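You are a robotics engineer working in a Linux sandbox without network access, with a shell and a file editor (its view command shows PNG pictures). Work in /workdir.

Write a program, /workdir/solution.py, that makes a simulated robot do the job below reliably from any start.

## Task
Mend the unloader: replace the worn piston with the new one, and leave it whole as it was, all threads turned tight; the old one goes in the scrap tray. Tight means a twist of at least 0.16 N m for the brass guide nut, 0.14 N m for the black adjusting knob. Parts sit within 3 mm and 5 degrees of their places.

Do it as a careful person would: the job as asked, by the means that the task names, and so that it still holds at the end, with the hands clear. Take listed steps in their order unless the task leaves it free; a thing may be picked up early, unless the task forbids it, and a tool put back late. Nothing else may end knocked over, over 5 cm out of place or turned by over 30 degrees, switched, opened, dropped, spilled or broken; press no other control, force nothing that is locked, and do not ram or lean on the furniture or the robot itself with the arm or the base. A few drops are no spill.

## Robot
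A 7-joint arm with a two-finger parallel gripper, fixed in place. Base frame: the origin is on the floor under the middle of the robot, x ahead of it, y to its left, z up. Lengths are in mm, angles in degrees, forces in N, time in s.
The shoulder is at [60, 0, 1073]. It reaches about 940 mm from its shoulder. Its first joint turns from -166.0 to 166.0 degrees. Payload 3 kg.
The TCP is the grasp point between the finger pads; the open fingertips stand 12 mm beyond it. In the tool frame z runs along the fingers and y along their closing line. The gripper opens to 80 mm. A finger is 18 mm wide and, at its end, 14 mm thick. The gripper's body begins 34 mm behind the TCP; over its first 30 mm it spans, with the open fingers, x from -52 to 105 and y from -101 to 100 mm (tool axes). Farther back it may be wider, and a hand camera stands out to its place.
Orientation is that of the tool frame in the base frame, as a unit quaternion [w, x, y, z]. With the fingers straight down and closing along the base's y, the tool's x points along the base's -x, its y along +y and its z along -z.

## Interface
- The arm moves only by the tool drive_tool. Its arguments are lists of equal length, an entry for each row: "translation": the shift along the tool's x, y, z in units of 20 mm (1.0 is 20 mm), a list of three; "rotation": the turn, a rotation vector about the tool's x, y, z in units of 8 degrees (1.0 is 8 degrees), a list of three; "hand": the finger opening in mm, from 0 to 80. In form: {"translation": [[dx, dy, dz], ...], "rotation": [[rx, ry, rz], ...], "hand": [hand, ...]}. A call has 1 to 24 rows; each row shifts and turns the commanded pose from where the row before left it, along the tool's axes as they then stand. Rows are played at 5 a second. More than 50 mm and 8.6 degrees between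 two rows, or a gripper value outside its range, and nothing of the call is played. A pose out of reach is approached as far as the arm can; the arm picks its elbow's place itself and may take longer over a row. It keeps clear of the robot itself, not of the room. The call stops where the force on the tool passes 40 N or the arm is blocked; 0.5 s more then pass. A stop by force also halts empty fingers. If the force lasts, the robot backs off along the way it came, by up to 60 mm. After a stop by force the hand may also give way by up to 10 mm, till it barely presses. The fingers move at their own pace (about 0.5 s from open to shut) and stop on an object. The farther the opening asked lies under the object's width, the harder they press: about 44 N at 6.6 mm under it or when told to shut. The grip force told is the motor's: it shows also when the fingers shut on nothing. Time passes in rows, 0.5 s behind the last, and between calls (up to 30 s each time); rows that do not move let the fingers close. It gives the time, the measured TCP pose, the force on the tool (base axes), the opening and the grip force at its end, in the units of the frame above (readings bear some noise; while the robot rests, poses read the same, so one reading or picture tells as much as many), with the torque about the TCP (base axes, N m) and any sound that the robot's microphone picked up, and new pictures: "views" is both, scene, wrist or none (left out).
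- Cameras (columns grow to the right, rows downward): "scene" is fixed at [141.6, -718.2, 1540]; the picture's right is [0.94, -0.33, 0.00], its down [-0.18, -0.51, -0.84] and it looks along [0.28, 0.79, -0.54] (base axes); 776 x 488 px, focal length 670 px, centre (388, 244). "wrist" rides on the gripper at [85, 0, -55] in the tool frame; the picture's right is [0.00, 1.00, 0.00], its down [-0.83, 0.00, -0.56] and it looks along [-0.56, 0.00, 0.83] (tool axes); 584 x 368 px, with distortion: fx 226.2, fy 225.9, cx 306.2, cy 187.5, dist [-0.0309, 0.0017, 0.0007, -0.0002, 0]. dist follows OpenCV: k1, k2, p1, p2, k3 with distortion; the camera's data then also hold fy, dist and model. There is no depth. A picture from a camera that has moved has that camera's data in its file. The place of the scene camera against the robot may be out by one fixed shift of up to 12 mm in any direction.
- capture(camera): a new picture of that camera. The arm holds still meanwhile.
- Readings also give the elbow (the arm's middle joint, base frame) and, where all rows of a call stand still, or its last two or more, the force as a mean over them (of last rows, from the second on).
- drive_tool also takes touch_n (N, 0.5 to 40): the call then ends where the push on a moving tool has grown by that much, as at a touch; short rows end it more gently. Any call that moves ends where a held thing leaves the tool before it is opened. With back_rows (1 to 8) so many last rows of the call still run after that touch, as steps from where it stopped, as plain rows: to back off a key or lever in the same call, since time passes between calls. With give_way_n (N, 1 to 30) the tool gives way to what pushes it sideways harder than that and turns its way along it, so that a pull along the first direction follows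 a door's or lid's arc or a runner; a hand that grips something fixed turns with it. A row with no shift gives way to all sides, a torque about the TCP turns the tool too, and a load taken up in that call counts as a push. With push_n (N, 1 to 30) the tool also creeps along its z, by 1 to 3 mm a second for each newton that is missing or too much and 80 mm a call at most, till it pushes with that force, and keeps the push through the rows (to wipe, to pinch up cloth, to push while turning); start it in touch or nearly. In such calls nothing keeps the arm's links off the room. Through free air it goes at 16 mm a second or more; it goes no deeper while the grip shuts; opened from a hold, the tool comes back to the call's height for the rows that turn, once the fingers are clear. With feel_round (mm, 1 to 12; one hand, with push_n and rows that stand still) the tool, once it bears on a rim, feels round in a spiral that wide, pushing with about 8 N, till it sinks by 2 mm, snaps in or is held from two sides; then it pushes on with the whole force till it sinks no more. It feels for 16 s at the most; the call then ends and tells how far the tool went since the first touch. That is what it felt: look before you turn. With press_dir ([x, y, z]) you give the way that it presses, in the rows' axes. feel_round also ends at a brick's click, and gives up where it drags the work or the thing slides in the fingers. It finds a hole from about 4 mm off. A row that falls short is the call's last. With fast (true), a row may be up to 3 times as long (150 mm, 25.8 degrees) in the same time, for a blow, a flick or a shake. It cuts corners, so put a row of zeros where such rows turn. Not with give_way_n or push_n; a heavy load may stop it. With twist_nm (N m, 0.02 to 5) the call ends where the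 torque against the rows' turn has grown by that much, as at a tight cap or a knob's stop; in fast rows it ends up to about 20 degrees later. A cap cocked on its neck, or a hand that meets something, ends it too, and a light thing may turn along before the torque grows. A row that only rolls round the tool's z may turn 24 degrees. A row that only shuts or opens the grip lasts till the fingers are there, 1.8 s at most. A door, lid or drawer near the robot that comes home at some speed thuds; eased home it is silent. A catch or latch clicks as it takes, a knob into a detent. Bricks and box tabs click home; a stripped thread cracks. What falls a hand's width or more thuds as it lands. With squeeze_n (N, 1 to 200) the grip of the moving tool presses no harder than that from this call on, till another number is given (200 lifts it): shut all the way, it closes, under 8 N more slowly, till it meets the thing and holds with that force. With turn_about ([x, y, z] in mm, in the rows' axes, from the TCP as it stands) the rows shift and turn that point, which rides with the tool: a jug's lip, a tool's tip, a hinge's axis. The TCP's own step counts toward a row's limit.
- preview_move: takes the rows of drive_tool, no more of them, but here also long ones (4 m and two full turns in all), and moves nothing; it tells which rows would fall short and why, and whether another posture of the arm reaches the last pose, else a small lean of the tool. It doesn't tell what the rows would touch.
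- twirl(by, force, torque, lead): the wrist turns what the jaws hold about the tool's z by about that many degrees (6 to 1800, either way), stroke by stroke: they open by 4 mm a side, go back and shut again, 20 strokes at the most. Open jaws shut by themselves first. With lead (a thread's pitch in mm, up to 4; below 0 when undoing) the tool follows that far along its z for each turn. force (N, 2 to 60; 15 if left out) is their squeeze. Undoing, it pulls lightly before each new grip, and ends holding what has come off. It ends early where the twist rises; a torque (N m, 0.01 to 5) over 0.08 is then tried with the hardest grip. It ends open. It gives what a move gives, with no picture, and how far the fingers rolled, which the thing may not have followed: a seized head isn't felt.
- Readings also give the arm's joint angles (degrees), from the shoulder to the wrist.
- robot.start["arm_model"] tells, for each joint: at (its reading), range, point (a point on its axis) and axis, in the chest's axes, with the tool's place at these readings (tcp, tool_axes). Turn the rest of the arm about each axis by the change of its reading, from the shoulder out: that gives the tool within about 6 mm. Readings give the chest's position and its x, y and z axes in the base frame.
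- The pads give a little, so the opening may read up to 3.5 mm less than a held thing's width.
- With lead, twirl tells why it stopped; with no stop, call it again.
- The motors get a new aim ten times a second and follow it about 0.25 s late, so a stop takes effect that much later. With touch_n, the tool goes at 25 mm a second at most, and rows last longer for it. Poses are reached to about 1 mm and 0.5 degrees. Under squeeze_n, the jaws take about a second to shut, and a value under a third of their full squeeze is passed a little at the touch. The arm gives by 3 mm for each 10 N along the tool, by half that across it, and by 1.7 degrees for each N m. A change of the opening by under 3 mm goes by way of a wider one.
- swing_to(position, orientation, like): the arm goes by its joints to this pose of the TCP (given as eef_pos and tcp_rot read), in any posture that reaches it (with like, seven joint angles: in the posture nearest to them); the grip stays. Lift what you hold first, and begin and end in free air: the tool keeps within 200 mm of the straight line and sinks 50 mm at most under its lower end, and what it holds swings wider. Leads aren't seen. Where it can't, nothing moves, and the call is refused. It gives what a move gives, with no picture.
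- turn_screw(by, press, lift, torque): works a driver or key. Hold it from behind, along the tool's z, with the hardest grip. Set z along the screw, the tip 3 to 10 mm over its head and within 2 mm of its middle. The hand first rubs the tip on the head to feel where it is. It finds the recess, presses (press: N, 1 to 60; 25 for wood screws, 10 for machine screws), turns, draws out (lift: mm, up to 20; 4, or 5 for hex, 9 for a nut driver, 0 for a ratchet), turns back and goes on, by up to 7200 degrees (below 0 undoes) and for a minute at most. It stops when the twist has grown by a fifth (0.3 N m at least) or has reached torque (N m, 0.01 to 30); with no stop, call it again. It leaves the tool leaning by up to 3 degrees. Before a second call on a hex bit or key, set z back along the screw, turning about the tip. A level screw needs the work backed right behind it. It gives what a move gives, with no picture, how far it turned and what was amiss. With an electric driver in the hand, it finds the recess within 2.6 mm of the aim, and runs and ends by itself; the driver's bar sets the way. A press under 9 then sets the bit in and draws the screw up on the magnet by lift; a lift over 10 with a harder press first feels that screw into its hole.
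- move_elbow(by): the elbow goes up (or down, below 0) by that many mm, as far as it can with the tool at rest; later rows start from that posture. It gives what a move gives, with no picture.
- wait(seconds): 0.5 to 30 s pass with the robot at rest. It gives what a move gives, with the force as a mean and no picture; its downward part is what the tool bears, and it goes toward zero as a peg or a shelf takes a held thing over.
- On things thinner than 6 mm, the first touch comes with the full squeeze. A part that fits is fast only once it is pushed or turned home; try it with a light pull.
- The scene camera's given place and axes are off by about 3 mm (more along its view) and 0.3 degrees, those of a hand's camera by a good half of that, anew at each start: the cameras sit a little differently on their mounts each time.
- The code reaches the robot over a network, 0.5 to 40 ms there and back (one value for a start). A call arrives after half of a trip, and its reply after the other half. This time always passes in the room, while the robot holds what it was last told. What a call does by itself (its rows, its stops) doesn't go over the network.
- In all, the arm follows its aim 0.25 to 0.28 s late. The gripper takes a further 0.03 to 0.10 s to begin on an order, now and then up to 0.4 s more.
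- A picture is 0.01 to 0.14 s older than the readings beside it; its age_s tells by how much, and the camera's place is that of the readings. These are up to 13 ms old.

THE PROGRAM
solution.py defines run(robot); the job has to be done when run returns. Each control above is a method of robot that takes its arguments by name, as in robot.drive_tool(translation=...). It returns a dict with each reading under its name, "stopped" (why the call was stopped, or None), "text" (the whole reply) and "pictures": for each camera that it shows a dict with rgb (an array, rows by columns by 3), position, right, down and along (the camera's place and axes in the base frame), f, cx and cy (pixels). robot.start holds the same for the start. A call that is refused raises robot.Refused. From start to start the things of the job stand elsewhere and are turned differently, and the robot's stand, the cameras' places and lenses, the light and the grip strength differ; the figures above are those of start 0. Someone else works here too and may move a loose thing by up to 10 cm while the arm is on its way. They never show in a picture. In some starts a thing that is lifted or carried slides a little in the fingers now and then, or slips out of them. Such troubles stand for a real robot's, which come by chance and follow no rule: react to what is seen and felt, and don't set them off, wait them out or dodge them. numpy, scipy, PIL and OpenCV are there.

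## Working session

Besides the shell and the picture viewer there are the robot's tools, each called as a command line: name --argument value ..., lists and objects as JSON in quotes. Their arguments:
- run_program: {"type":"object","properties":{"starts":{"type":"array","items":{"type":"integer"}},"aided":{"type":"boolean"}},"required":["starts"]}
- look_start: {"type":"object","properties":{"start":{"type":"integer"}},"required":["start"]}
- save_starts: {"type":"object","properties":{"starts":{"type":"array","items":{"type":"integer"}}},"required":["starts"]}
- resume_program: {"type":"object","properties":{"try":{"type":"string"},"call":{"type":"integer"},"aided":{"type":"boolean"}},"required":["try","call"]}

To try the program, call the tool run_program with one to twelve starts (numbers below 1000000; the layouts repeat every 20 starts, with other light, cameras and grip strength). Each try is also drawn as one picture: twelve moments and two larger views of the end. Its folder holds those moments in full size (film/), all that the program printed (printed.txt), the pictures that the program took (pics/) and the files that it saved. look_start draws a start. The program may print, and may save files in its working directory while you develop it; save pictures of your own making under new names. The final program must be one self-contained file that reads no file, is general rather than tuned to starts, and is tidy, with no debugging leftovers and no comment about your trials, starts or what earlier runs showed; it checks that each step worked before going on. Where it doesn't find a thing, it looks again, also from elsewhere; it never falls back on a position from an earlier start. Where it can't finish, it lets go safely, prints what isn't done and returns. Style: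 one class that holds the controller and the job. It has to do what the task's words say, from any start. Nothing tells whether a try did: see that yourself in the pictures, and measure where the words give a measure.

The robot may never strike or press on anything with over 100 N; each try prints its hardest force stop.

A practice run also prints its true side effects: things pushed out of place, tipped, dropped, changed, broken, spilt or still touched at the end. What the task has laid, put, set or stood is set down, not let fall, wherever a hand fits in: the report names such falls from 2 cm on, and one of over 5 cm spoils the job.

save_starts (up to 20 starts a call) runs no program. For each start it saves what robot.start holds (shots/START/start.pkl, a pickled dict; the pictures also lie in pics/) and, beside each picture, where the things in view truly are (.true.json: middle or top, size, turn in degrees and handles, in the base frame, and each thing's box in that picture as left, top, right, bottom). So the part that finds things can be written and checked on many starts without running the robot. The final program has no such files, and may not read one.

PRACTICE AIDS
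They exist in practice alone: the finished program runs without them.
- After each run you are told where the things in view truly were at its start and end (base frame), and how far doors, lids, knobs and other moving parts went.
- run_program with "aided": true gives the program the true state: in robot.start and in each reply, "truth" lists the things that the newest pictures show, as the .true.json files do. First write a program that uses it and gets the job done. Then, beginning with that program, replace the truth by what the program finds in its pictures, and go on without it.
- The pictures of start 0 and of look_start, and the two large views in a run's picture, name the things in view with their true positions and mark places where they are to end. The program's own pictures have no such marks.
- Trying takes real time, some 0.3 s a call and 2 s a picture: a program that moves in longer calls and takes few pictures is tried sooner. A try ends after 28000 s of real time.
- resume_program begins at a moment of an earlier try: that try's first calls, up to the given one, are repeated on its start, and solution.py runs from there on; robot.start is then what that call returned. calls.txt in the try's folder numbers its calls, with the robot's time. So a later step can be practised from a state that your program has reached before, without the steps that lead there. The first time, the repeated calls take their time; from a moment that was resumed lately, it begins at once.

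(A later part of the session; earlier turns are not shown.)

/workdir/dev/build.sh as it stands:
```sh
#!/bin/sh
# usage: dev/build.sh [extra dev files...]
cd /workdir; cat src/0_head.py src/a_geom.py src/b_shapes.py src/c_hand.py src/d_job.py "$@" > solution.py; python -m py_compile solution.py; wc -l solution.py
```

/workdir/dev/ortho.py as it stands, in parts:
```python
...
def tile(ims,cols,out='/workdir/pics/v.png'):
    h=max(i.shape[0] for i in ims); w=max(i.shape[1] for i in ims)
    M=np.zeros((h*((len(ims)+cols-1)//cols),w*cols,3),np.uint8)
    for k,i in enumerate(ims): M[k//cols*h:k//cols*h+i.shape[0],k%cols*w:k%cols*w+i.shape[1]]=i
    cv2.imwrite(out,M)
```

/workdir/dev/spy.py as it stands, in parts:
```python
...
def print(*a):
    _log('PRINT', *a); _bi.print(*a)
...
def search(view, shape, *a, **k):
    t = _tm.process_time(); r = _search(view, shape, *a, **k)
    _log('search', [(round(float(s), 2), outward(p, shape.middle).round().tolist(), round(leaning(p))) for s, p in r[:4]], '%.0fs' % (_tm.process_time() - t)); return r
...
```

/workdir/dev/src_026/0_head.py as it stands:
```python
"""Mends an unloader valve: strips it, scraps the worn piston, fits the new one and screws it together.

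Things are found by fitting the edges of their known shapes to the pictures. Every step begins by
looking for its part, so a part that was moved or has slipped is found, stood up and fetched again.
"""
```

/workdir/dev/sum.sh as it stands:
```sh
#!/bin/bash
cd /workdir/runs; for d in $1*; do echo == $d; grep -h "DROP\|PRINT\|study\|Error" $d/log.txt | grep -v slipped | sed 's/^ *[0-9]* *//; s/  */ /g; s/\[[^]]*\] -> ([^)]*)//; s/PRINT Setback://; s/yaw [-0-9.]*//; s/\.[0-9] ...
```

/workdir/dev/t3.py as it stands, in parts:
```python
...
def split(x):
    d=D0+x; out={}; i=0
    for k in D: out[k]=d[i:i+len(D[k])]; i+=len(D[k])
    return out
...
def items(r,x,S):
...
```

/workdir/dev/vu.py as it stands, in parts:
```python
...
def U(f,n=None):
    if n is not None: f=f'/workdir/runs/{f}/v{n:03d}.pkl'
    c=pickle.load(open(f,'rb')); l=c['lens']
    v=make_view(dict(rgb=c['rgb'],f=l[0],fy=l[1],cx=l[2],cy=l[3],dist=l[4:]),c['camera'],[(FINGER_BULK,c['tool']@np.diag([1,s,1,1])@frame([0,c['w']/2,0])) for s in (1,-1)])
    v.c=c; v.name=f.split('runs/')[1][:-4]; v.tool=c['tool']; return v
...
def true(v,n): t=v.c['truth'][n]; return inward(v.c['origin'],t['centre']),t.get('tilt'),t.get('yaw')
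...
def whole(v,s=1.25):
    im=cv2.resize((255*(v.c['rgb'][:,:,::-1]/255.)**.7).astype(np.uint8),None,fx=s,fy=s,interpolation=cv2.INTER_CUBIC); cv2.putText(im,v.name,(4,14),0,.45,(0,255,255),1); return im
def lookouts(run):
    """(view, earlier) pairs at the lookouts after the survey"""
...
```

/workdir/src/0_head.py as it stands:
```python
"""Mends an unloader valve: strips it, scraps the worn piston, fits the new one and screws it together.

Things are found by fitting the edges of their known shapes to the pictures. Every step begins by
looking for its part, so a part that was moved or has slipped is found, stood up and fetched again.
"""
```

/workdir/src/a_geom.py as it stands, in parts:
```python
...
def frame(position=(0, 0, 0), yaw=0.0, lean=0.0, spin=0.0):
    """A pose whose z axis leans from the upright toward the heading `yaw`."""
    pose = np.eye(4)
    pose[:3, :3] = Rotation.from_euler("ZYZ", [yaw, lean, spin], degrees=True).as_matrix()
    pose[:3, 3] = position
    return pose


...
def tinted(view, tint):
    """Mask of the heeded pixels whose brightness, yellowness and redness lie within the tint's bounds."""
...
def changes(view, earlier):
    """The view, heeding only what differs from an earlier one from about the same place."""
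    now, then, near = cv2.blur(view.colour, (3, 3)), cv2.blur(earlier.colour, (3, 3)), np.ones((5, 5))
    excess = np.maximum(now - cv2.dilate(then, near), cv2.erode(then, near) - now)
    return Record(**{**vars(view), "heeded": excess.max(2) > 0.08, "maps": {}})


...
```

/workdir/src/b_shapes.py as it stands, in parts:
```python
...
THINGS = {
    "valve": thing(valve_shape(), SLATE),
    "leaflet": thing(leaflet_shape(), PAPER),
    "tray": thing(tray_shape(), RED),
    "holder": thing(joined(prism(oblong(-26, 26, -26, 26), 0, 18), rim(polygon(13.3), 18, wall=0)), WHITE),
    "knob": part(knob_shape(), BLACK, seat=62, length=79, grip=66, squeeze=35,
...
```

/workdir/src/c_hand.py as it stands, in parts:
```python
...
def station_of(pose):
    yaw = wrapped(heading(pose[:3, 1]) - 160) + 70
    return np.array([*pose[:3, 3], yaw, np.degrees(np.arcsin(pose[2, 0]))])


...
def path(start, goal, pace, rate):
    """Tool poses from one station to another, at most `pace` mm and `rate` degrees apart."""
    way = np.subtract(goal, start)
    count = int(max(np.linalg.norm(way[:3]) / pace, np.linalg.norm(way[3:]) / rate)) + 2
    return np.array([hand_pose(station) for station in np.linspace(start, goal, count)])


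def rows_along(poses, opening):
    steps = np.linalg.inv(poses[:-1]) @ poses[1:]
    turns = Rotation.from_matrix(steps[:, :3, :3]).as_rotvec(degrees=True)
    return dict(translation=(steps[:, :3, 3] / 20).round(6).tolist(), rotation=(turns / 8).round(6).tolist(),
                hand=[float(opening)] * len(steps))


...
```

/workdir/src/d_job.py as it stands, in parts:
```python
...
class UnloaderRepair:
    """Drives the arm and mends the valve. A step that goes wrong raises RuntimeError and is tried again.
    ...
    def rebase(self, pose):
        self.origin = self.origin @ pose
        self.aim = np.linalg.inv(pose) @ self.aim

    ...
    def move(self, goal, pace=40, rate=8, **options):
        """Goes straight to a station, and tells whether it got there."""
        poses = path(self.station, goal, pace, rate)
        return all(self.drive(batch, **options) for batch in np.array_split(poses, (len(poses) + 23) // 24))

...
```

```bash
cd /workdir; grep -n "DROP worn" -A70 runs/027_start312/log.txt | grep -v " look " | cut -c1-230 | head -50
```

```text
144: 407  DROP worn piston [-34.5  82.3 200.3] call 215
145- 414 PRINT Setback: the worn piston slipped out of the fingers
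146- 415 > take_off worn piston call 217
148- 418  sight worn piston P[-0.  0. 41.] view -> False s=0.01  TRUE [-173.2    8.2   10.5] tilt 95 yaw 169.0 
150- 420  sight worn piston P[ 0.  0. 40.] view -> False s=0.01  TRUE [-173.2    8.2   10.5] tilt 95 yaw 169.0 
152- 423  sight worn piston P[-0.  0. 41.] view -> False s=-0.00  TRUE [-173.2    8.2   10.5] tilt 95 yaw 169.0 
154- 425  sight worn piston P[ 0.  0. 40.] view -> False s=0.00  TRUE [-173.2    8.2   10.5] tilt 95 yaw 169.0 
160- 444  search [(0.16, [-173.0, 6.0, 12.0], 90), (0.16, [-173.0, 6.0, 12.0], 90), (0.16, [-173.0, 6.0, 12.0], 90), (0.11, [-168.0, 4.0, 12.0], 91)] 11s
164- 467  study worn piston [-173.5    6.2] -> (0.16642754,P[-151.5   47.7   13.9]) s=0.17 [-174.     7.8    9.8] lean 95 hd -119 TRUE [-173.2    8.2   10.5] tilt 95 yaw 169.0 [5s]
168- 485  study worn piston [-15.3 -19.2] -> (0.14596932,P[-0.3  0.7 93.2]) s=0.15 [ 0.7 -0.7 47.2] lean 178 hd 178 TRUE [-173.2    8.2   10.5] tilt 95 yaw 169.0 [11s]
172- 509  study worn piston [0. 0.] -> (0.14437221,P[-0.5  0.3 92.7]) s=0.14 [ 0.8  0.8 46.7] lean 178 hd 178 TRUE [-173.2    8.2   10.5] tilt 95 yaw 169.0 [6s]
176- 528  study worn piston [  19.6 -191. ] -> (0.073710166,P[  10.7 -184.     1.8]) s=0.07 [  28.4 -195.9   42.6] lean 28 hd -34 TRUE [-173.2    8.2   10.5] tilt 95 yaw 169.0 [4s]
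177- 528 PRINT Setback: the worn piston is not to be seen
178- 528 > take_off worn piston call 260
180- 535  sight worn piston P[ 0.  0. 40.] view -> False s=0.01  TRUE [-173.2    8.2   10.5] tilt 95 yaw 169.0 
182- 537  sight worn piston P[ 0.  0. 40.] view -> False s=0.01  TRUE [-173.2    8.2   10.5] tilt 95 yaw 169.0 
184- 540  sight worn piston P[ 0.  0. 40.] view -> False s=0.01  TRUE [-173.2    8.2   10.5] tilt 95 yaw 169.0 
186- 542  sight worn piston P[ 0.  0. 40.] view -> False s=0.00  TRUE [-173.2    8.2   10.5] tilt 95 yaw 169.0 
192- 561  search [(0.17, [-173.0, 7.0, 12.0], 90), (0.17, [-173.0, 7.0, 12.0], 90), (0.16, [-174.0, 7.0, 12.0], 90), (0.16, [-174.0, 7.0, 12.0], 90)] 11s
196- 585  study worn piston [-173.2    6.7] -> (0.17557596,P[-151.7   47.5   14. ]) s=0.18 [-174.2    7.6   10. ] lean 95 hd -119 TRUE [-173.2    8.2   10.5] tilt 95 yaw 169.0 [5s]
200- 603  study worn piston [-15.6  -2.6] -> (0.15753074,P[ 1.2  0.5 93. ]) s=0.16 [-2.4  0.2 47.1] lean 176 hd -180 TRUE [-173.2    8.2   10.5] tilt 95 yaw 169.0 [9s]
204- 625  study worn piston [0. 0.] -> (0.15463193,P[-0.3 -0.2 92.9]) s=0.15 [ 0.3  1.4 47. ] lean 178 hd 179 TRUE [-173.2    8.2   10.5] tilt 95 yaw 169.0 [7s]
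208- 645  study worn piston [  19.6 -191. ] -> (0.050124932,P[  10.4 -184.3    3. ]) s=0.05 [  28.6 -196.2   43.5] lean 28 hd -33 TRUE [-173.2    8.2   10.5] tilt 95 yaw 169.0 [4s]
209- 645  > pick_up worn piston call 302
210- 645   plan_grasp worn piston -> ([-191.8  -23.7   15.6   75.6  -15. ],82,12,20.0)  
211- 658   lower [-191.8  -23.7   52.    75.6  -15. ] 0 -> 1.0 [-191.2  -23.3   53.    75.3  -15. ] F[-0.9, 1.0, 0.1] Tz0.01 w32.0 g0.1 
213- 659   sight worn piston P[-151.7   47.5   14. ] view -> True s=0.32 [-173.5    8.4   10. ] lean 95 hd -120 TRUE [-173.2    8.2   10.5] tilt 95 yaw 169.0 
214- 661   lower [-191.3  -22.8   15.6   75.6  -15. ] 8 -> 10.3 [-190.7  -23.6   25.9   75.5  -15.2] F[-0.5, -0.4, 0.6] Tz0.02 w32.0 g0.1 
```

```bash
cd /workdir; sed -n 214,330p runs/027_start312/log.txt | grep -v " look \|-> False\|study worn piston \[ *[-0-9.]\{1,5\} \|search" | cut -c1-250 | head -40; ls runs/027_start312/v*.pkl | wc -l; sed -n 209,214p runs/027_start312/log.txt | grep look
```

```text
 661   lower [-191.3  -22.8   15.6   75.6  -15. ] 8 -> 10.3 [-190.7  -23.6   25.9   75.5  -15.2] F[-0.5, -0.4, 0.6] Tz0.02 w32.0 g0.1 
 661 PRINT Setback: something is in the way of the worn piston
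 661 > take_off worn piston call 309
 673  sight worn piston P[-150.8   48.2   14. ] view -> True s=0.23 [-174.3    6.9   10. ] lean 95 hd -120 TRUE [-173.2    8.2   10.5] tilt 95 yaw 169.0 
 673  > pick_up worn piston call 317
 673   plan_grasp worn piston -> ([-192.1  -24.3   15.6   30.4  -15. ],82,12,20.0)  
 680   lower [-192.1  -24.3   52.    30.4  -15. ] 0 -> 39.6 [-191.7  -22.9   91.6   30.4  -14.9] F[-0.2, -0.4, 1.2] Tz0.0 w31.5 g0.5 
 680 PRINT Setback: something is in the way of the worn piston
 680 > take_off worn piston call 322
 690  sight worn piston P[-151.7   46.7   14. ] view -> True s=0.24 [-174.4    6.9   10. ] lean 95 hd -120 TRUE [-173.2    8.2   10.5] tilt 95 yaw 169.0 
 690  > pick_up worn piston call 330
 690   plan_grasp worn piston -> ([-161.1   39.4   30.4  -29.9  -15. ],11,21,20.0)  
 697   lower [-161.1   39.4   52.   -29.9  -15. ] 0 -> 39.3 [-159.8   39.2   91.3  -30.2  -15. ] F[0.4, 0.6, 0.6] Tz0.0 w40.5 g0.1 
 697 PRINT Setback: something is in the way of the worn piston
 697 > take_off worn piston call 334
 707  sight worn piston P[-151.6   46.6   14. ] view -> True s=0.24 [-174.2    7.    10. ] lean 95 hd -120 TRUE [-173.2    8.2   10.5] tilt 95 yaw 169.0 
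 707  > pick_up worn piston call 342
 707   plan_grasp worn piston -> ([-157.    37.3   31.1  150.5    0. ],11,21,20.0)  
 716   lower [-157.    37.3   52.   150.5    0. ] 0 -> -0.3 [-155.9   37.2   51.7  150.2   -0.4] F[-0.4, -0.2, -0.2] Tz0.05 w40.4 g0.0 
 717 PRINT Setback: the worn piston is no longer where it was
 717 > take_off worn piston call 348
 730  sight worn piston P[-151.6   46.9   14. ] view -> True s=0.23 [-174.2    6.9   10. ] lean 95 hd -120 TRUE [-173.2    8.2   10.5] tilt 95 yaw 169.0 
 730  > pick_up worn piston call 356
 730   plan_grasp worn piston -> ([-163.3   43.5   28.6  135.2   30. ],11,21,20.0)  
 739   lower [-163.3   43.5   52.   135.2   30. ] 0 -> 42.3 [-163.7   44.4   94.3  134.9   30.1] F[-0.4, 0.1, 1.0] Tz0.01 w40.5 g0.3 
 739 PRINT Setback: something is in the way of the worn piston
 739 > take_off worn piston call 362
 753  sight worn piston P[-151.4   46.7   14. ] view -> True s=0.23 [-173.9    7.2   10. ] lean 95 hd -120 TRUE [-173.2    8.2   10.5] tilt 95 yaw 169.0 
 753  > pick_up worn piston call 371
 753   plan_grasp worn piston -> ([-156.6   39.8   21.7   90.3   15. ],11,24,20.0)  
 759   lower [-156.6   39.8   52.    90.3   15. ] 0 -> 39.9 [-155.8   40.9   91.9   90.5   14.9] F[0.7, 0.7, 0.7] Tz-0.02 w43.3 g0.2 
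 759 PRINT Setback: something is in the way of the worn piston
 759 > take_off worn piston call 375
 770  sight worn piston P[-151.2   47.    14. ] view -> True s=0.25 [-174.2    7.2   10. ] lean 95 hd -120 TRUE [-173.2    8.2   10.5] tilt 95 yaw 169.0 
 770  > pick_up worn piston call 383
 770   plan_grasp worn piston -> ([-161.7   37.5   30.4    0.4  -15. ],11,21,20.0)  
 779   lower [-161.7   37.5   52.     0.4  -15. ] 0 -> 0.6 [-161.8   37.4   52.6    0.3  -15.2] F[0.6, 0.0, 1.5] Tz0.01 w40.6 g0.1 
 780 PRINT Setback: the worn piston is no longer where it was
 780 > take_off worn piston call 389
 790  sight worn piston P[-151.6   47.    14. ] view -> True s=0.24 [-174.8    7.    10. ] lean 95 hd -120 TRUE [-173.2    8.2   10.5] tilt 95 yaw 169.0 
192
 659   look 81 [-191.2  -23.3   52.9   75.4  -15.1]
```

```bash
cd /workdir; grep -h "study" runs/02[567]*/log.txt | sed 's/^ *[0-9]* *study //; s/  */ /g; s/\[[^]]*\] -> ([^)]*)//; s/yaw [-0-9.]*//; s/\[[0-9]*s\]//' | python3 -c "
import sys,re,numpy as np,collections
D=collections.defaultdict(lambda:([],[]))
for l in sys.stdin:
    m=re.match(r'(.*?) +s=([-\d.]+) \[(.*?)\] lean (\d+) hd (\S+) TRUE \[(.*?)\]',l)
    if not m: continue
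    e=np.linalg.norm(np.array(m[3].split(),float)-np.array(m[6].split(),float))
    D[m[1]][int(e>8)].append(float(m[2]))
for k,(a,b) in D.items(): print(k,'\n  true',len(a),sorted(a)[:12],'...',max(a or [0]),'\n  false',len(b),sorted(b)[::-1][:12])
"; du -sh runs; df -h /workdir | tail -1
```

```text
collar [-101.3 -210.5 5.5] view -> True 
  true 1 [0.55] ... 0.55 
  false 0 []
nut [-121.3 -314.8 15.1] view -> True 
  true 1 [0.28] ... 0.28 
  false 0 []
worn piston [-18. -2.6 46. ] view -> False 
  true 0 [] ... 0 
  false 1 [0.07]
worn piston [115.5 209.1 12.1] view -> True 
  true 1 [0.27] ... 0.27 
  false 0 []
spring [-45.9 -89.6 14. ] view -> True 
  true 1 [0.51] ... 0.51 
  false 0 []
new piston [111.6 32.2 12.1] view -> False 
  true 0 [] ... 0 
  false 1 [0.2]
new piston [ 108.5 -155.4 12.1] view -> True 
  true 1 [0.32] ... 0.32 
  false 0 []
spring [ 35.6 -111.3 11. ] view -> True 
  true 1 [0.32] ... 0.32 
  false 0 []
knob [-120.7 -0.3 39.5] view -> True 
  true 1 [0.33] ... 0.33 
  false 0 []
worn piston [-71. 237.6 12.1] view -> False 
  true 0 [] ... 0 
  false 1 [0.2]
worn piston [-142.9 -304.9 46. ] view -> False 
  true 0 [] ... 0 
  false 1 [0.05]
worn piston [-132. 319.3 12.1] view -> False 
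  true 0 [] ... 0 
  false 1 [0.14]
worn piston [-113.8 232.7 12.1] view -> False 
  true 0 [] ... 0 
  false 1 [0.19]
worn piston [-87.2 204.1 46. ] view -> True 
  true 1 [0.38] ... 0.38 
  false 0 []
new piston [ 33.5 -161.3 12.1] view -> True 
  true 1 [0.38] ... 0.38 
  false 0 []
collar [-66.2 -87. 5.5] view -> True 
  true 1 [0.56] ... 0.56 
  false 0 []
new piston [114.5 27. 12.1] view -> False 
  true 0 [] ... 0 
  false 1 [0.21]
new piston [119. 134.6 12.1] view -> True 
  true 0 [] ... 0 
  false 1 [0.24]
knob [-116.9 -0.5 39.5] view -> True 
  true 1 [0.35] ... 0.35 
  false 0 []
nut [ -52.5 -145.4 11.5] view -> True 
  true 1 [0.48] ... 0.48 
  false 0 []
new piston [ 75.2 -70.8 12.1] view -> True 
  true 1 [0.4] ... 0.4 
  false 0 []
nut [ -26. -171.5 11.5] view -> True 
  true 1 [0.49] ... 0.49 
  false 0 []
nut [ -57.2 -136.7 11.5] view -> True 
  true 1 [0.41] ... 0.41 
  false 0 []
worn piston [-18.3 -2.7 46. ] view -> False 
  true 0 [] ... 0 
  false 1 [0.08]
worn piston [-143.3 -319.9 46. ] view -> False 
  true 0 [] ... 0 
  false 1 [0.04]
worn piston [-37.9 141.2 12.1] view -> False 
  true 0 [] ... 0 
  false 1 [0.08]
worn piston [-156.7 27.3 12.1] view -> False 
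  true 0 [] ... 0 
  false 1 [0.21]
worn piston [-156.8 31. 12.1] view -> False 
  true 0 [] ... 0 
  false 1 [0.21]
worn piston [-18. -2.9 46. ] view -> False 
  true 0 [] ... 0 
  false 1 [0.07]
worn piston [-143.7 -319.8 46. ] view -> False 
  true 0 [] ... 0 
  false 1 [0.04]
worn piston [-30.3 121.2 12.1] view -> False 
  true 0 [] ... 0 
  false 1 [0.1]
worn piston [-156.7 27.4 12.1] view -> False 
  true 0 [] ... 0 
  false 1 [0.21]
worn piston [-155.9 30.9 12.1] view -> False 
  true 0 [] ... 0 
  false 1 [0.21]
worn piston [-18. -2.8 46. ] view -> False 
  true 0 [] ... 0 
  false 1 [0.08]
worn piston [-16.9 -19.2 46. ] view -> False 
  true 0 [] ... 0 
  false 1 [0.08]
worn piston [-149.7 28. 12.1] view -> False 
  true 0 [] ... 0 
  false 1 [0.21]
worn piston [-156.6 30.6 12.1] view -> False 
  true 0 [] ... 0 
  false 1 [0.21]
worn piston [-18.4 -2.8 46. ] view -> False 
  true 0 [] ... 0 
  false 1 [0.06]
worn piston [-143.5 -320.8 46. ] view -> False 
  true 0 [] ... 0 
  false 1 [0.03]
worn piston [-156.5 27.5 12.1] view -> True 
  true 1 [0.22] ... 0.22 
  false 0 []
collar [-100.3 -131. 5.5] view -> True 
  true 1 [0.54] ... 0.54 
  false 0 []
new piston [ 28.5 -73.1 12.1] view -> True 
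  true 0 [] ... 0 
  false 1 [0.4]
spring 
  true 3 [0.36, 0.5, 0.51] ... 0.51 
  false 0 []
nut 
  true 2 [0.47, 0.48] ... 0.48 
  false 0 []
new piston 
  true 12 [0.2, 0.21, 0.21, 0.21, 0.21, 0.21, 0.22, 0.22, 0.27, 0.3, 0.37, 0.46] ... 0.46 
  false 35 [0.31, 0.3, 0.3, 0.3, 0.3, 0.3, 0.29, 0.28, 0.27, 0.27, 0.27, 0.27]
knob 
  true 1 [0.35] ... 0.35 
  false 56 [0.24, 0.24, 0.24, 0.24, 0.24, 0.24, 0.24, 0.24, 0.24, 0.23, 0.23, 0.2]
worn piston 
  true 6 [0.17, 0.17, 0.17, 0.18, 0.18, 0.18] ... 0.18 
  false 18 [0.16, 0.16, 0.16, 0.16, 0.16, 0.15, 0.15, 0.15, 0.14, 0.14, 0.14, 0.12]
4.7G	runs
/dev/vda        252G  6.1G   76G   8% /
```

```bash
cd /workdir; grep -n "knob" runs/027_start312/log.txt | head -12 | cut -c1-200; cat > dev/t20.py <<'E'
from vu import *
ims=[whole(U('027_start312',n),1.05) for n in (42,43,44,81)]
tile(ims,2)
print(true(U('027_start312',81),'knob'))
E
cd dev; sed -n 1,30p ortho.py | grep -A8 "def tile"; grep " look " ../runs/027_start312/log.txt | sed -n 28,50p; python t20.py
```

```text
20:  70 > take_off knob call 27
22:  72  sight knob P[ 0.  0. 62.] view -> True s=0.39 [ -0.    0.  101.3] lean 0 hd 1 TRUE [ -0.2   0.3 101.5] tilt 0 yaw -90.0 
23:  72  > pick_up knob call 29
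25:  79   > unscrew knob call 34
26:  83    close_fingers knob 51 -> None [  0.2   0.2 128.2 -21.5   0.2] F[-3.5, -1.1, 0.6] Tz0.0 w50.4 g32.1 
27:  85    turn knob 180.0 21 -> True [ -0.4   0.1 128.9 159.    0.1] F[-4.0, -1.3, -1.5] Tz0.03 w50.4 g31.8 
28:  92    close_fingers knob 51 -> None [  0.1  -0.1 129.9 -21.7  -0. ] F[-0.1, -0.1, 0.7] Tz-0.01 w50.7 g31.8 
29:  94    turn knob 180.0 21 -> True [ -0.7   0.4 130.4 158.9   0. ] F[-4.5, 1.0, -1.1] Tz-0.01 w50.7 g31.7 
30: 100    close_fingers knob 51 -> None [  0.4  -0.  130.1 -21.5  -0.2] F[-0.6, 0.2, 0.7] Tz-0.01 w50.3 g31.6 
31: 103    turn knob 180.0 21 -> True [ -0.7   0.3 130.8 158.9  -0.2] F[-4.4, -1.5, 1.1] Tz0.0 w50.3 g31.2 
32: 109    close_fingers knob 51 -> None [  1.1  -0.4 129.5 -21.7  -0.4] F[-0.5, 0.5, 0.3] Tz0.03 w50.7 g31.8 
33: 112    turn knob 180.0 21 -> True [ -1.3   0.9 130.1 158.7  -0.1] F[-4.9, -0.9, 0.1] Tz0.04 w50.7 g31.6 
def tile(ims,cols,out='/workdir/pics/v.png'):
    h=max(i.shape[0] for i in ims); w=max(i.shape[1] for i in ims)
    M=np.zeros((h*((len(ims)+cols-1)//cols),w*cols,3),np.uint8)
    for k,i in enumerate(ims): M[k//cols*h:k//cols*h+i.shape[0],k%cols*w:k%cols*w+i.shape[1]]=i
    cv2.imwrite(out,M)
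 268  look 28 [-128.7 -258.9  251.5   -0.1   -0.1]
 272  look 29 [ 50.5 -80.4 229.3  89.9   0.2]
 276  look 30 [ -0.2  19.4 230.3 169.8   0. ]
 282  look 31 [-130.3  150.6  249.8   -0.2   -0.2]
 290   look 32 [-123.3 -278.5  155.2  130.    -0. ]
 293   look 33 [-122.4 -278.7  156.3   45.    -0.3]
 297   look 34 [-122.9 -278.9  156.4  -40.2    0. ]
 303  look 35 [  0.3   0.6 158.1  -0.2   0. ]
 373  look 36 [-119.5 -119.4  190.4   45.2    0.1]
 391  look 37 [-120.2 -119.8  156.     0.     0. ]
 394  look 38 [  0.7   0.3 119.3   0.    0. ]
 418  look 39 [ -0.9   1.4 120.2   0.    0.1]
 420  look 40 [ -0.6   0.5 119.5   0.    0. ]
 423  look 41 [  0.3  -1.5 119.6  59.8   0.2]
 425  look 42 [ -0.1  -0.3 119.3  59.8   0.2]
 428  look 43 [-129.7  -39.3  249.     0.1    0.2]
 431  look 44 [-130.  -258.4  249.4   -0.2   -0.1]
 435  look 45 [ 50.1 -81.3 228.8  89.7   0. ]
 438  look 46 [ -1.4  19.4 228.2 169.6   0.2]
 444  look 47 [-129.7  148.8  249.7   -0.1   -0.1]
 460   look 48 [-173.     6.1  119.6  129.9   -0.1]
 463   look 49 [-172.7    6.8  119.7   44.8   -0. ]
 467   look 50 [-173.5    6.9  119.7  -40.2    0.1]
(array([-205.23,   24.22,   39.45]), 0, -77.0)
```

View /workdir/pics/v.png

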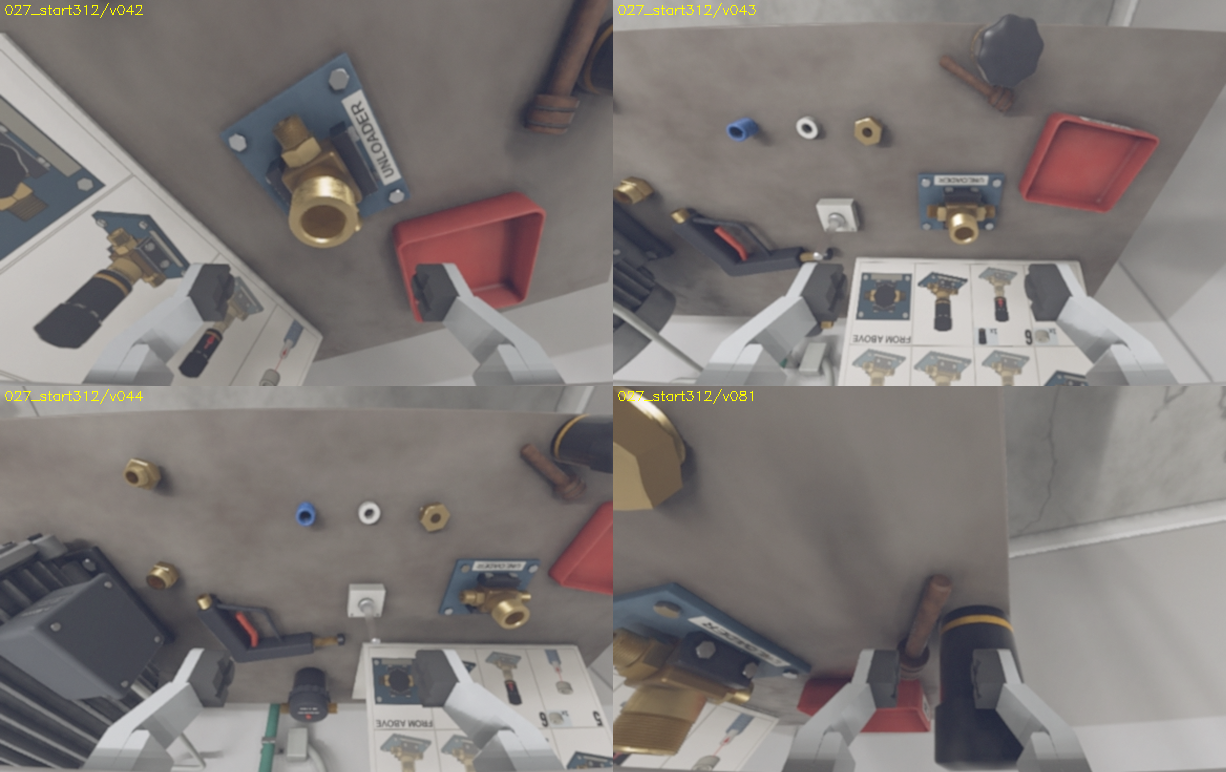

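```bash
cd /workdir; python - <<'E'
import pickle,glob
s=pickle.load(open(sorted(glob.glob('shots/*/start.pkl'))[0],'rb'))
print(s.keys()); print(s['arm_model']); print(s['text'])
E
grep -h "preview_move" runs/02[567]*/log.txt | sed 's/^ *[0-9]* *//' | cut -c1-330 | awk 'NR%15==1' | head -8
```

```text
dict_keys(['stopped', 'text', 'time_s', 'eef_pos', 'tcp_rot', 'force', 'torque', 'gripper_width', 'finger_force', 'joint angles', 'elbow', 'chest position', 'chest axes', 'pictures', 'arm_model'])
{'at': [70.34, -14.55, 0.43, 128.55, 0.11, 66.0, 70.72], 'range': [[-164.0, 164.0], [-99.0, 99.0], [-164.0, 164.0], [6.0, 174.0], [-164.0, 164.0], [-33.0, 179.0], [-209.0, 119.0]], 'point': [[60.0, 0.0, 0.0], [60.0, 0.0, 0.0], [33.3, -74.7, 305.9], [59.6, 0.7, 326.6], [186.4, 363.5, 245.7], [186.4, 363.5, 245.7], [215.5, 446.5, 138.7]], 'axis': [[0.0, 0.0, 1.0], [-0.9417, 0.3365, 0.0], [-0.0845, -0.2365, 0.9679], [-0.9441, 0.3296, -0.0019], [0.3018, 0.8622, -0.4068], [-0.9438, 0.3304, -0.0001], [0.0, -0.0001, -1.0]], 'slides': [False, False, False, False, False, False, False], 'tcp': [215.5, 446.5, 38.7], 'tool_axes': [[-1.0, 0.0002, 0.0], [0.0002, 1.0, -0.0001], [0.0, -0.0001, -1.0]]}
time_s: 0.0
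eef_pos: [215.7, 446.4, 1111.5]
tcp_rot: [0.0, 0.0, 1.0, 0.0]
force: [0.3, -0.6, -0.7]
torque: [0.0, -0.01, 0.0]
gripper_width: 80.1
finger_force: 0.0
joint angles: [70.3, -14.5, 0.4, 128.6, 0.1, 66.0, 70.7]
elbow: [59.1, 3.8, 1397.4]
chest position: [0.2, -0.1, 1073.0]
chest axes: [[1.0, -0.0002, 0.0], [0.0002, 1.0, 0.0], [0.0, 0.0, 1.0]]
* preview_move would fall short: row 3 (row 3: the arm is stretched; short by 31.0 mm and 0.0 degrees; no clear posture reaches the last pose from here; it does with the tool turned by [21.0, -21.0, 0.0] degrees about the base axes)
* preview_move would fall short: row 2, 3 (row 2: joint 5, 6 at its end (1 is at the shoulder); short by 18.0 mm and 7.0 degrees; another posture of the arm reaches the last pose)
* preview_move would fall short: row 2, 3 (row 2: joint 5, 6 at its end (1 is at the shoulder); short by 14.0 mm and 11.0 degrees; another posture of the arm reaches the last pose)
* preview_move would fall short: row 3 (row 3: the arm is stretched; short by 56.0 mm and 0.0 degrees; no clear posture reaches the last pose from here)
```

```bash
cd /workdir; cat > dev/e30.py <<'E'


def run(robot):
    import pickle
    job = UnloaderRepair(robot); job.rebase(frame([0, 0, 722]))
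    job.move([420, 200, 300, 0, 0])
    T = {}
    for x in (330, 400, 470, 560):
        for y in (-160, 0, 160, 360):
            for tilt in (-40, -25, 50):
                for yaw in range(-90, 226, 45):
                    goal = [x, y, 64 if tilt == -40 else 17, yaw, tilt]
                    stations = [job.station, [x, y, 190, yaw, 0], [x, y, 190, yaw, tilt], goal]
                    poses = np.concatenate([path(*leg, 200, 40)[1:] for leg in zip(stations, stations[1:])])
                    T[x, y, yaw, tilt] = robot.preview_move(**rows_along(np.r_[[job.aim], poses], 80))["text"]
    pickle.dump(T, open('reach.pkl', 'wb'))
    raise SystemExit('experiment only')
E
dev/build.sh dev/e30.py
```

```text
1156 solution.py
```

run_program --starts '[0]' --aided true

```text
start 0: the program crashed; ended at 10 s after 385 calls; force stops 0; side effects: none; picture: runs/029_start0/film.png
truly, at the start (base frame, mm): new piston middle [610.0, 10.0, 772.0], turned -90.0 degrees; black adjusting knob middle [590.0, 200.0, 823.0], turned -90.0 degrees; scrap top [486.0, 376.0, 726.0], turned -83.0 degrees
truly, at the end (base frame, mm): new piston middle [610.0, 10.0, 772.0], turned -90.0 degrees; black adjusting knob middle [590.0, 200.0, 823.0], turned -90.0 degrees; scrap top [486.0, 376.0, 726.0], turned -83.0 degrees; scrap tray middle [486.0, 376.0, 737.0], turned -83.0 degrees; unloader leaflet middle [808.0, 248.0, 855.0], turned -92.0 degrees
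experiment only
```

```bash
cd /workdir; python - <<'E'
import pickle,re
T=pickle.load(open('runs/029_start0/reach.pkl','rb'))
print('yaw -90 -45 0 45 90 135 180 225; columns y=-160,0,160,360')
for t in (-40,-25,50):
    print('tilt',t)
    for x in (330,400,470,560):
        row=[]
        for y in (-160,0,160,360):
            s=''
            for yaw in range(-90,226,45):
                v=T[x,y,yaw,t]
                m=re.search(r'joint ([\d, ]+) at',v)
                s+=('. ' if 'short' not in v else m[1].replace(', ','')[-2:].ljust(2) if m else 'S ' if 'stretched' in v else '? ')
            row.append(s)
        print(x,' | '.join(row))
import collections
print(collections.Counter(re.sub(r'[-\d.]+','#',v) for v in T.values()).most_common(8))
E
```

```text
yaw -90 -45 0 45 90 135 180 225; columns y=-160,0,160,360
tilt -40
330 . 4 4 . . . . .  | . 242424. . . .  | . . ? ? . . . .  | . . . . . . . . 
400 . . . . . . . .  | . . . . . . . .  | . . . . . . . .  | . . . . . . . . 
470 . . . . . . . .  | . . . . . . . .  | . . . . . . . .  | . . . . . . . . 
560 . . . . . . . .  | . . . . . . . .  | . . . . . . . .  | . . . . . . . . 
tilt -25
330 . 4 4 . . . . .  | . 244 24. . . .  | . . ? ? . . . .  | . . . . . . . . 
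400 . . . . . . . .  | . . . . . . . .  | . . . . . . . .  | . . . . . . . . 
470 . . . . . . . .  | . . . . . . . .  | . . . . . . . .  | . . . . . . . . 
560 . . . . . . . .  | . . . . . . . .  | . . . . . . . .  | . . . . . . . . 
tilt 50
330 . . . . . 47? ?  | . . . . . 24? ?  | . . . . . . ? ?  | . . . . . . . 5 
400 . . . . . . ? 27 | . . . . . . ? ?  | . . . . . . . 46 | . . . . . . . 5 
470 . . . . . . . 27 | . . . . . . 5 .  | . . . . . . . .  | . . . . . . . . 
560 . . . . . . . 27 | . . . . . . 5 .  | . . . . . . . .  | . . . S . . . . 
[('every row is in reach', 350), ("would fall short: row #, #, # (row #: the arm would meet the robot's body; short by # mm and # degrees; another posture of the arm reaches the last pose)", 7), ('would fall short: row #, # (row #: joint #, # at its end (# is at the shoulder); short by # mm and # degrees; another posture of the arm reaches the last pose)', 6), ('would fall short: row #, # (row #: joint # at its end (# is at the shoulder); short by # mm and # degrees; another posture of the arm reaches the last pose)', 4), ('would fall short: row #, #, # (row #: joint #, # at its end (# is at the shoulder); short by # mm and # degrees; another posture of the arm reaches the last pose)', 4), ("would fall short: row #, # (row #: the arm would meet the robot's body; short by # mm and # degrees; another posture of the arm reaches the last pose)", 4), ('would fall short: row # (row #: joint # at its end (# is at the shoulder); short by # mm and # degrees; no clear posture reaches the last pose from here; it does with the tool turned by [#, #, #] degrees about the base axes)', 4), ('would fall short: row # (row #: joint # at its end (# is at the shoulder); short by # mm and # degrees; another posture of the arm reaches the last pose)',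 1)]
```

```bash
cd /workdir; cat > dev/st.py <<'E'
import sys,re,glob,numpy as np
for f in sorted(sum((glob.glob(f'/workdir/runs/{p}*/log.txt') for p in sys.argv[1:]),[])):
    seen=set(); S=None
    for l in open(f):
        if ' search [' in l: S=eval(l[l.index('['):l.rindex(']')+1])
        m=re.search(r'study (.*?) \[(.*?)\] -> .* s=([-\d.]+) \[(.*?)\] lean (\d+) hd (\S+) TRUE \[(.*?)\] tilt (\d+)',l)
        if m:
            v=lambda s:np.array(s.split(),float)
            p,q,t=v(m[2]),v(m[4]),v(m[7]); g=[s for s,c,_ in S if np.linalg.norm(np.array(c[:2])-p[:2])<2]
            key=(m[1],tuple((p[:2]/30).round()),tuple((t/10).round()))
            if key in seen: continue
            seen.add(key)
            print(f.split('/')[3],m[1],p.round(),'glimpse',g[:1],'study',m[3],q.round(),m[5],'OK' if np.linalg.norm(q-t)<8 else f'false; true {t.round()} {m[8]}')
E
python dev/st.py 026 027; dev/sum.sh 026 8
```

```text
027_start308 spring [ -73. -211.] glimpse [0.25] study 0.36 [ -73. -211.   10.] 94 OK
027_start308 nut [ -62. -161.] glimpse [0.39] study 0.48 [ -62. -161.   12.] 1 OK
027_start308 new piston [118. -60.] glimpse [0.18] study 0.27 [125. -63.  28.] 90 false; true [  21. -174.   53.] 24
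027_start308 new piston [107.  68.] glimpse [0.18] study 0.26 [114.  48.  10.] 86 false; true [  21. -174.   53.] 24
027_start308 new piston [0. 0.] glimpse [] study 0.15 [-7. 14. 32.] 84 false; true [  21. -174.   53.] 24
027_start308 new piston [  20. -190.] glimpse [] study 0.21 [  19. -170.   52.] 31 OK
027_start308 new piston [110.  79.] glimpse [0.18] study 0.23 [126.  59.  26.] 86 false; true [  21. -174.   53.] 24
027_start308 new piston [114. -78.] glimpse [0.12] study 0.28 [130. -63.  29.] 90 false; true [  20. -174.   53.] 24
027_start308 new piston [114. -42.] glimpse [0.19] study 0.30 [129. -50.  29.] 90 false; true [  20. -174.   53.] 24
027_start308 new piston [112.  28.] glimpse [0.18] study 0.22 [99. 37. 48.] 28 false; true [  20. -174.   53.] 24
027_start308 new piston [-43. -13.] glimpse [0.13] study 0.30 [-43. -17.  10.] 89 false; true [  20. -174.   53.] 24
027_start309 new piston [  62. -108.] glimpse [0.32] study 0.37 [  61. -108.   10.] 95 OK
027_start310 new piston [ -24. -194.] glimpse [0.19] study 0.27 [ -20. -187.   25.] 89 OK
027_start310 new piston [109.  44.] glimpse [] study 0.22 [112.  44.  13.] 83 false; true [ -16. -188.   24.] 90
027_start310 new piston [0. 0.] glimpse [] study 0.20 [ -7. -16.  27.] 85 false; true [ -16. -188.   24.] 90
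027_start310 new piston [  20. -190.] glimpse [] study 0.17 [  -0. -182.   10.] 85 false; true [ -16. -188.   24.] 90
027_start311 knob [-122.    4.] glimpse [0.38] study 0.35 [-121.    4.   39.] 1 OK
027_start311 spring [-48. -95.] glimpse [0.43] study 0.51 [-48. -95.  14.] 1 OK
027_start311 nut [ -66. -156.] glimpse [0.38] study 0.47 [ -66. -155.   11.] 2 OK
027_start311 new piston [ 111. -133.] glimpse [0.22] study 0.30 [ 110. -133.   15.] 88 OK
027_start311 new piston [-131. -234.] glimpse [0.24] study 0.46 [-131. -233.   10.] 95 OK
027_start312 spring [-122. -279.] glimpse [0.23] study 0.50 [-122. -279.   14.] 3 OK
027_start312 worn piston [-174.    6.] glimpse [0.16] study 0.17 [-174.    8.   10.] 95 OK
027_start312 worn piston [-15. -19.] glimpse [] study 0.15 [ 1. -1. 47.] 178 false; true [-173.    8.   10.] 95
027_start312 worn piston [0. 0.] glimpse [] study 0.14 [ 1.  1. 47.] 178 false; true [-173.    8.   10.] 95
027_start312 worn piston [  20. -191.] glimpse [] study 0.07 [  28. -196.   43.] 28 false; true [-173.    8.   10.] 95
027_start312 worn piston [-16.  -3.] glimpse [] study 0.16 [-2.  0. 47.] 176 false; true [-173.    8.   10.] 95
027_start313 knob [-268. -168.] glimpse [0.08] study 0.07 [-267. -189.   28.] 86 false; true [-308.    9. -683.] 180
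027_start313 knob [-268.   -6.] glimpse [0.07] study 0.08 [-265.    9.   43.] 94 false; true [-308.    9. -683.] 180
027_start313 knob [0. 0.] glimpse [] study 0.24 [ 1. -4. 24.] 83 false; true [-308.    9. -683.] 180
027_start313 knob [  20. -190.] glimpse [] study 0.06 [  20. -196.   18.] 98 false; true [-308.    9. -683.] 180
027_start313 knob [-268.  127.] glimpse [0.06] study 0.09 [-266.  112.   51.] 90 false; true [-308.    9. -683.] 180
== 026_start300
DROP collar [ -8 -9 173] call 88
DROP worn piston [-35 64. 200] call 192
study worn piston [-18. -2 46. ] view -> False s=0.07 [ 0. 0. 86] lean 0 hd 1 TRUE [119 208 10] tilt 95  
study worn piston [115 209 12] view -> True s=0.27 [119. 207 9] lean 95 hd -89 TRUE [119 208 10] tilt 95  
      8  the hand has no room at the worn piston
PRINT Not done: take off the worn piston; fit the new piston; fit the nut; fit the spring; fit the collar; fit the knob;
== 026_start301
DROP spring [-46 -94 179. ] call 107
study spring [-45 -89 14. ] view -> True s=0.51 [-46 -89 13] lean 0 hd 2 TRUE [-46 -88 14] tilt 0  
DROP new piston [ 15 -145 198] call 210
study new piston [111 32 12] view -> False s=0.20 [ 20 -189 50. ] lean 0 hd -1 TRUE [ 110 -156 10] tilt 95  
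study new piston [ 108 -155 12] view -> True s=0.32 [ 110 -157 9] lean 96 hd -90 TRUE [ 110 -156 10] tilt 95  
      9  something is in the way of the new piston
PRINT Not done: fit the new piston; fit the nut; fit the spring; fit the collar; fit the knob; see that the worn piston 
== 026_start302
DROP spring [-34 -66 176] call 109
study spring [ 35 -111 11. ] view -> True s=0.32 [ 36 -111 10] lean 84 hd 150 TRUE [ 37 -111 11] tilt 90  
      6  something is in the way of the spring
PRINT Not done: take off the spring; take off the nut; take off the worn piston; fit the new piston; fit the nut; fit th
== 026_start303
DROP knob [-120 0 176] call 71
study knob [-120 -0 39] view -> True s=0.33 [-120 -0 39. ] lean 0 hd 23 TRUE [-121 0 39] tilt 0  
DROP worn piston [-89 203 123] call 193
study worn piston [-71. 237 12] view -> False s=0.20 [ 0. 0. 85] lean 0 hd 0 TRUE [-88 203 50] tilt 0  
study worn piston [-142 -304 46. ] view -> False s=0.05 [ 0. 0. 85] lean 0 hd 0 TRUE [-88 203 50] tilt 0  
study worn piston [-132. 319 12] view -> False s=0.14 [ 0. 0. 85] lean 0 hd 0 TRUE [-88 203 50] tilt 0  
study worn piston [-113 232 12] view -> False s=0.19 [ 0. 0. 85] lean 0 hd 0 TRUE [-88 203 50] tilt 0  
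study worn piston [-87 204 46. ] view -> True s=0.38 [-88 203 50] lean 0 hd -4 TRUE [-88 203 50] tilt 0  
== 026_start304
DROP knob [ 0 -0 180. ] call 68
DROP collar [-68 -92 176] call 108
study collar [-66 -87. 5] view -> True s=0.56 [-65 -86 5] lean 0 hd 1 TRUE [-66. -86 5] tilt 0  
DROP new piston [ 9 -87 197] call 231
study new piston [114 27. 12] view -> False s=0.21 [ 21 -189 50. ] lean 0 hd -1 TRUE [ 11. -89 46] tilt 0  
study new piston [119. 134 12] view -> True s=0.24 [124 126 13] lean 85 hd 91 TRUE [ 11. -89 46] tilt 0  
      9  the hand has no room at the new piston
PRINT Not done: fit the new piston; fit the nut; fit the spring; fit the collar; fit the knob; see that the worn piston 
== 026_start305
DROP knob [-119 1. 224] call 69
study knob [-116 -0 39] view -> True s=0.35 [-117 -0 39. ] lean 0 hd -19 TRUE [-118 0. 39] tilt 0  
DROP nut [ -57 -153 188] call 169
study nut [ -52 -145 11] view -> True s=0.48 [ -52 -145 11] lean 0 hd 25 TRUE [ -52 -144 11] tilt 0  
DROP new piston [ 8 -88 198. ] call 222
study new piston [ 75 -70 12] view -> True s=0.40 [ 76 -70 10] lean 95 hd 50 TRUE [ 76. -70 10] tilt 95  
DROP nut [-22 -62 190] call 326
study nut [ -26. -171 11] view -> True s=0.49 [ -25 -171 11] lean 0 hd 37 TRUE [ -25 -170 11] tilt 0  
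== 026_start306
DROP worn piston [ -6 44 200] call 187
study worn piston [-18 -2 46. ] view -> False s=0.08 [ 0. -0. 85] lean 0 hd -1 TRUE [-156. 30. 10] tilt 95  
study worn piston [-143 -319 46. ] view -> False s=0.04 [ 0. -0. 85] lean 0 hd -1 TRUE [-156. 30. 10] tilt 95  
study worn piston [-37 141 12] view -> False s=0.08 [ 0. -0. 85] lean 0 hd -1 TRUE [-156. 30. 10] tilt 95  
study worn piston [-156 27 12] view -> False s=0.21 [ 0. -0. 85] lean 0 hd -1 TRUE [-156. 30. 10] tilt 95  
study worn piston [-156 31. 12] view -> False s=0.21 [ 0. -0. 85] lean 0 hd -1 TRUE [-156. 30. 10] tilt 95  
 the worn piston is not to be seen
study worn piston [-18. -2 46. ] view -> False s=0.07 [ 0. -0. 85] lean 0 hd -1 TRUE [-156. 30. 10] tilt 95  
== 026_start307
DROP collar [-102 -136 176] call 90
study collar [-100 -131. 5] view -> True s=0.54 [-100 -130 5] lean 0 hd 0 TRUE [-100 -130 5] tilt 0  
DROP worn piston [ -6 12 199] call 190
DROP new piston [ 15 -146 197] call 227
study new piston [ 28 -73 12] view -> True s=0.40 [ 23 -70 13] lean 91 hd -92 TRUE [ 23. -90 13] tilt 89  
      7  the new piston is no longer where it was
PRINT Not done: fit the new piston; fit the nut; fit the spring; fit the collar; fit the knob; see that the worn piston 
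```

```bash
cd /workdir/dev; cat > t21.py <<'E'
from vu import *
run=sys.argv[1]; k=int(sys.argv[2]); name=sys.argv[3]
L=lookouts(run); print(len(L),[f[-7:-4] for f,_,i in L if i==0])
ims=[]
for f,g,i in L[5*k:5*k+5]:
    v=changes(U(f),U(g)); a=whole(v,1.1); m=cv2.resize(v.heeded.astype(np.uint8),a.shape[1::-1],interpolation=0)>0
    t=cv2.resize(tinted(v,THINGS[name].tint).astype(np.uint8),a.shape[1::-1],interpolation=0)>0
    a[m]=(0,0,255); a[t]=(0,255,0); ims.append(a); print(station_of(v.tool)-station_of(U(g).tool))
ims.append(whole(U(L[5*k][0]),1.1))
tile(ims,2)
E
python t21.py 027_start308 2 "new piston"
```

```text
75 ['025', '049', '067', '090', '107', '122', '143', '164', '176', '197', '209', '230', '251', '272', '293']
[ 1.4  -1.3  -0.1   0.11 -0.11]
[-0.4   1.2  -0.1   0.11 -0.23]
[-0.    1.6  -0.2   0.   -0.08]
[-0.2   0.3  -0.7   0.23  0.  ]
[ 0.2   0.   -1.2   0.11 -0.23]
```

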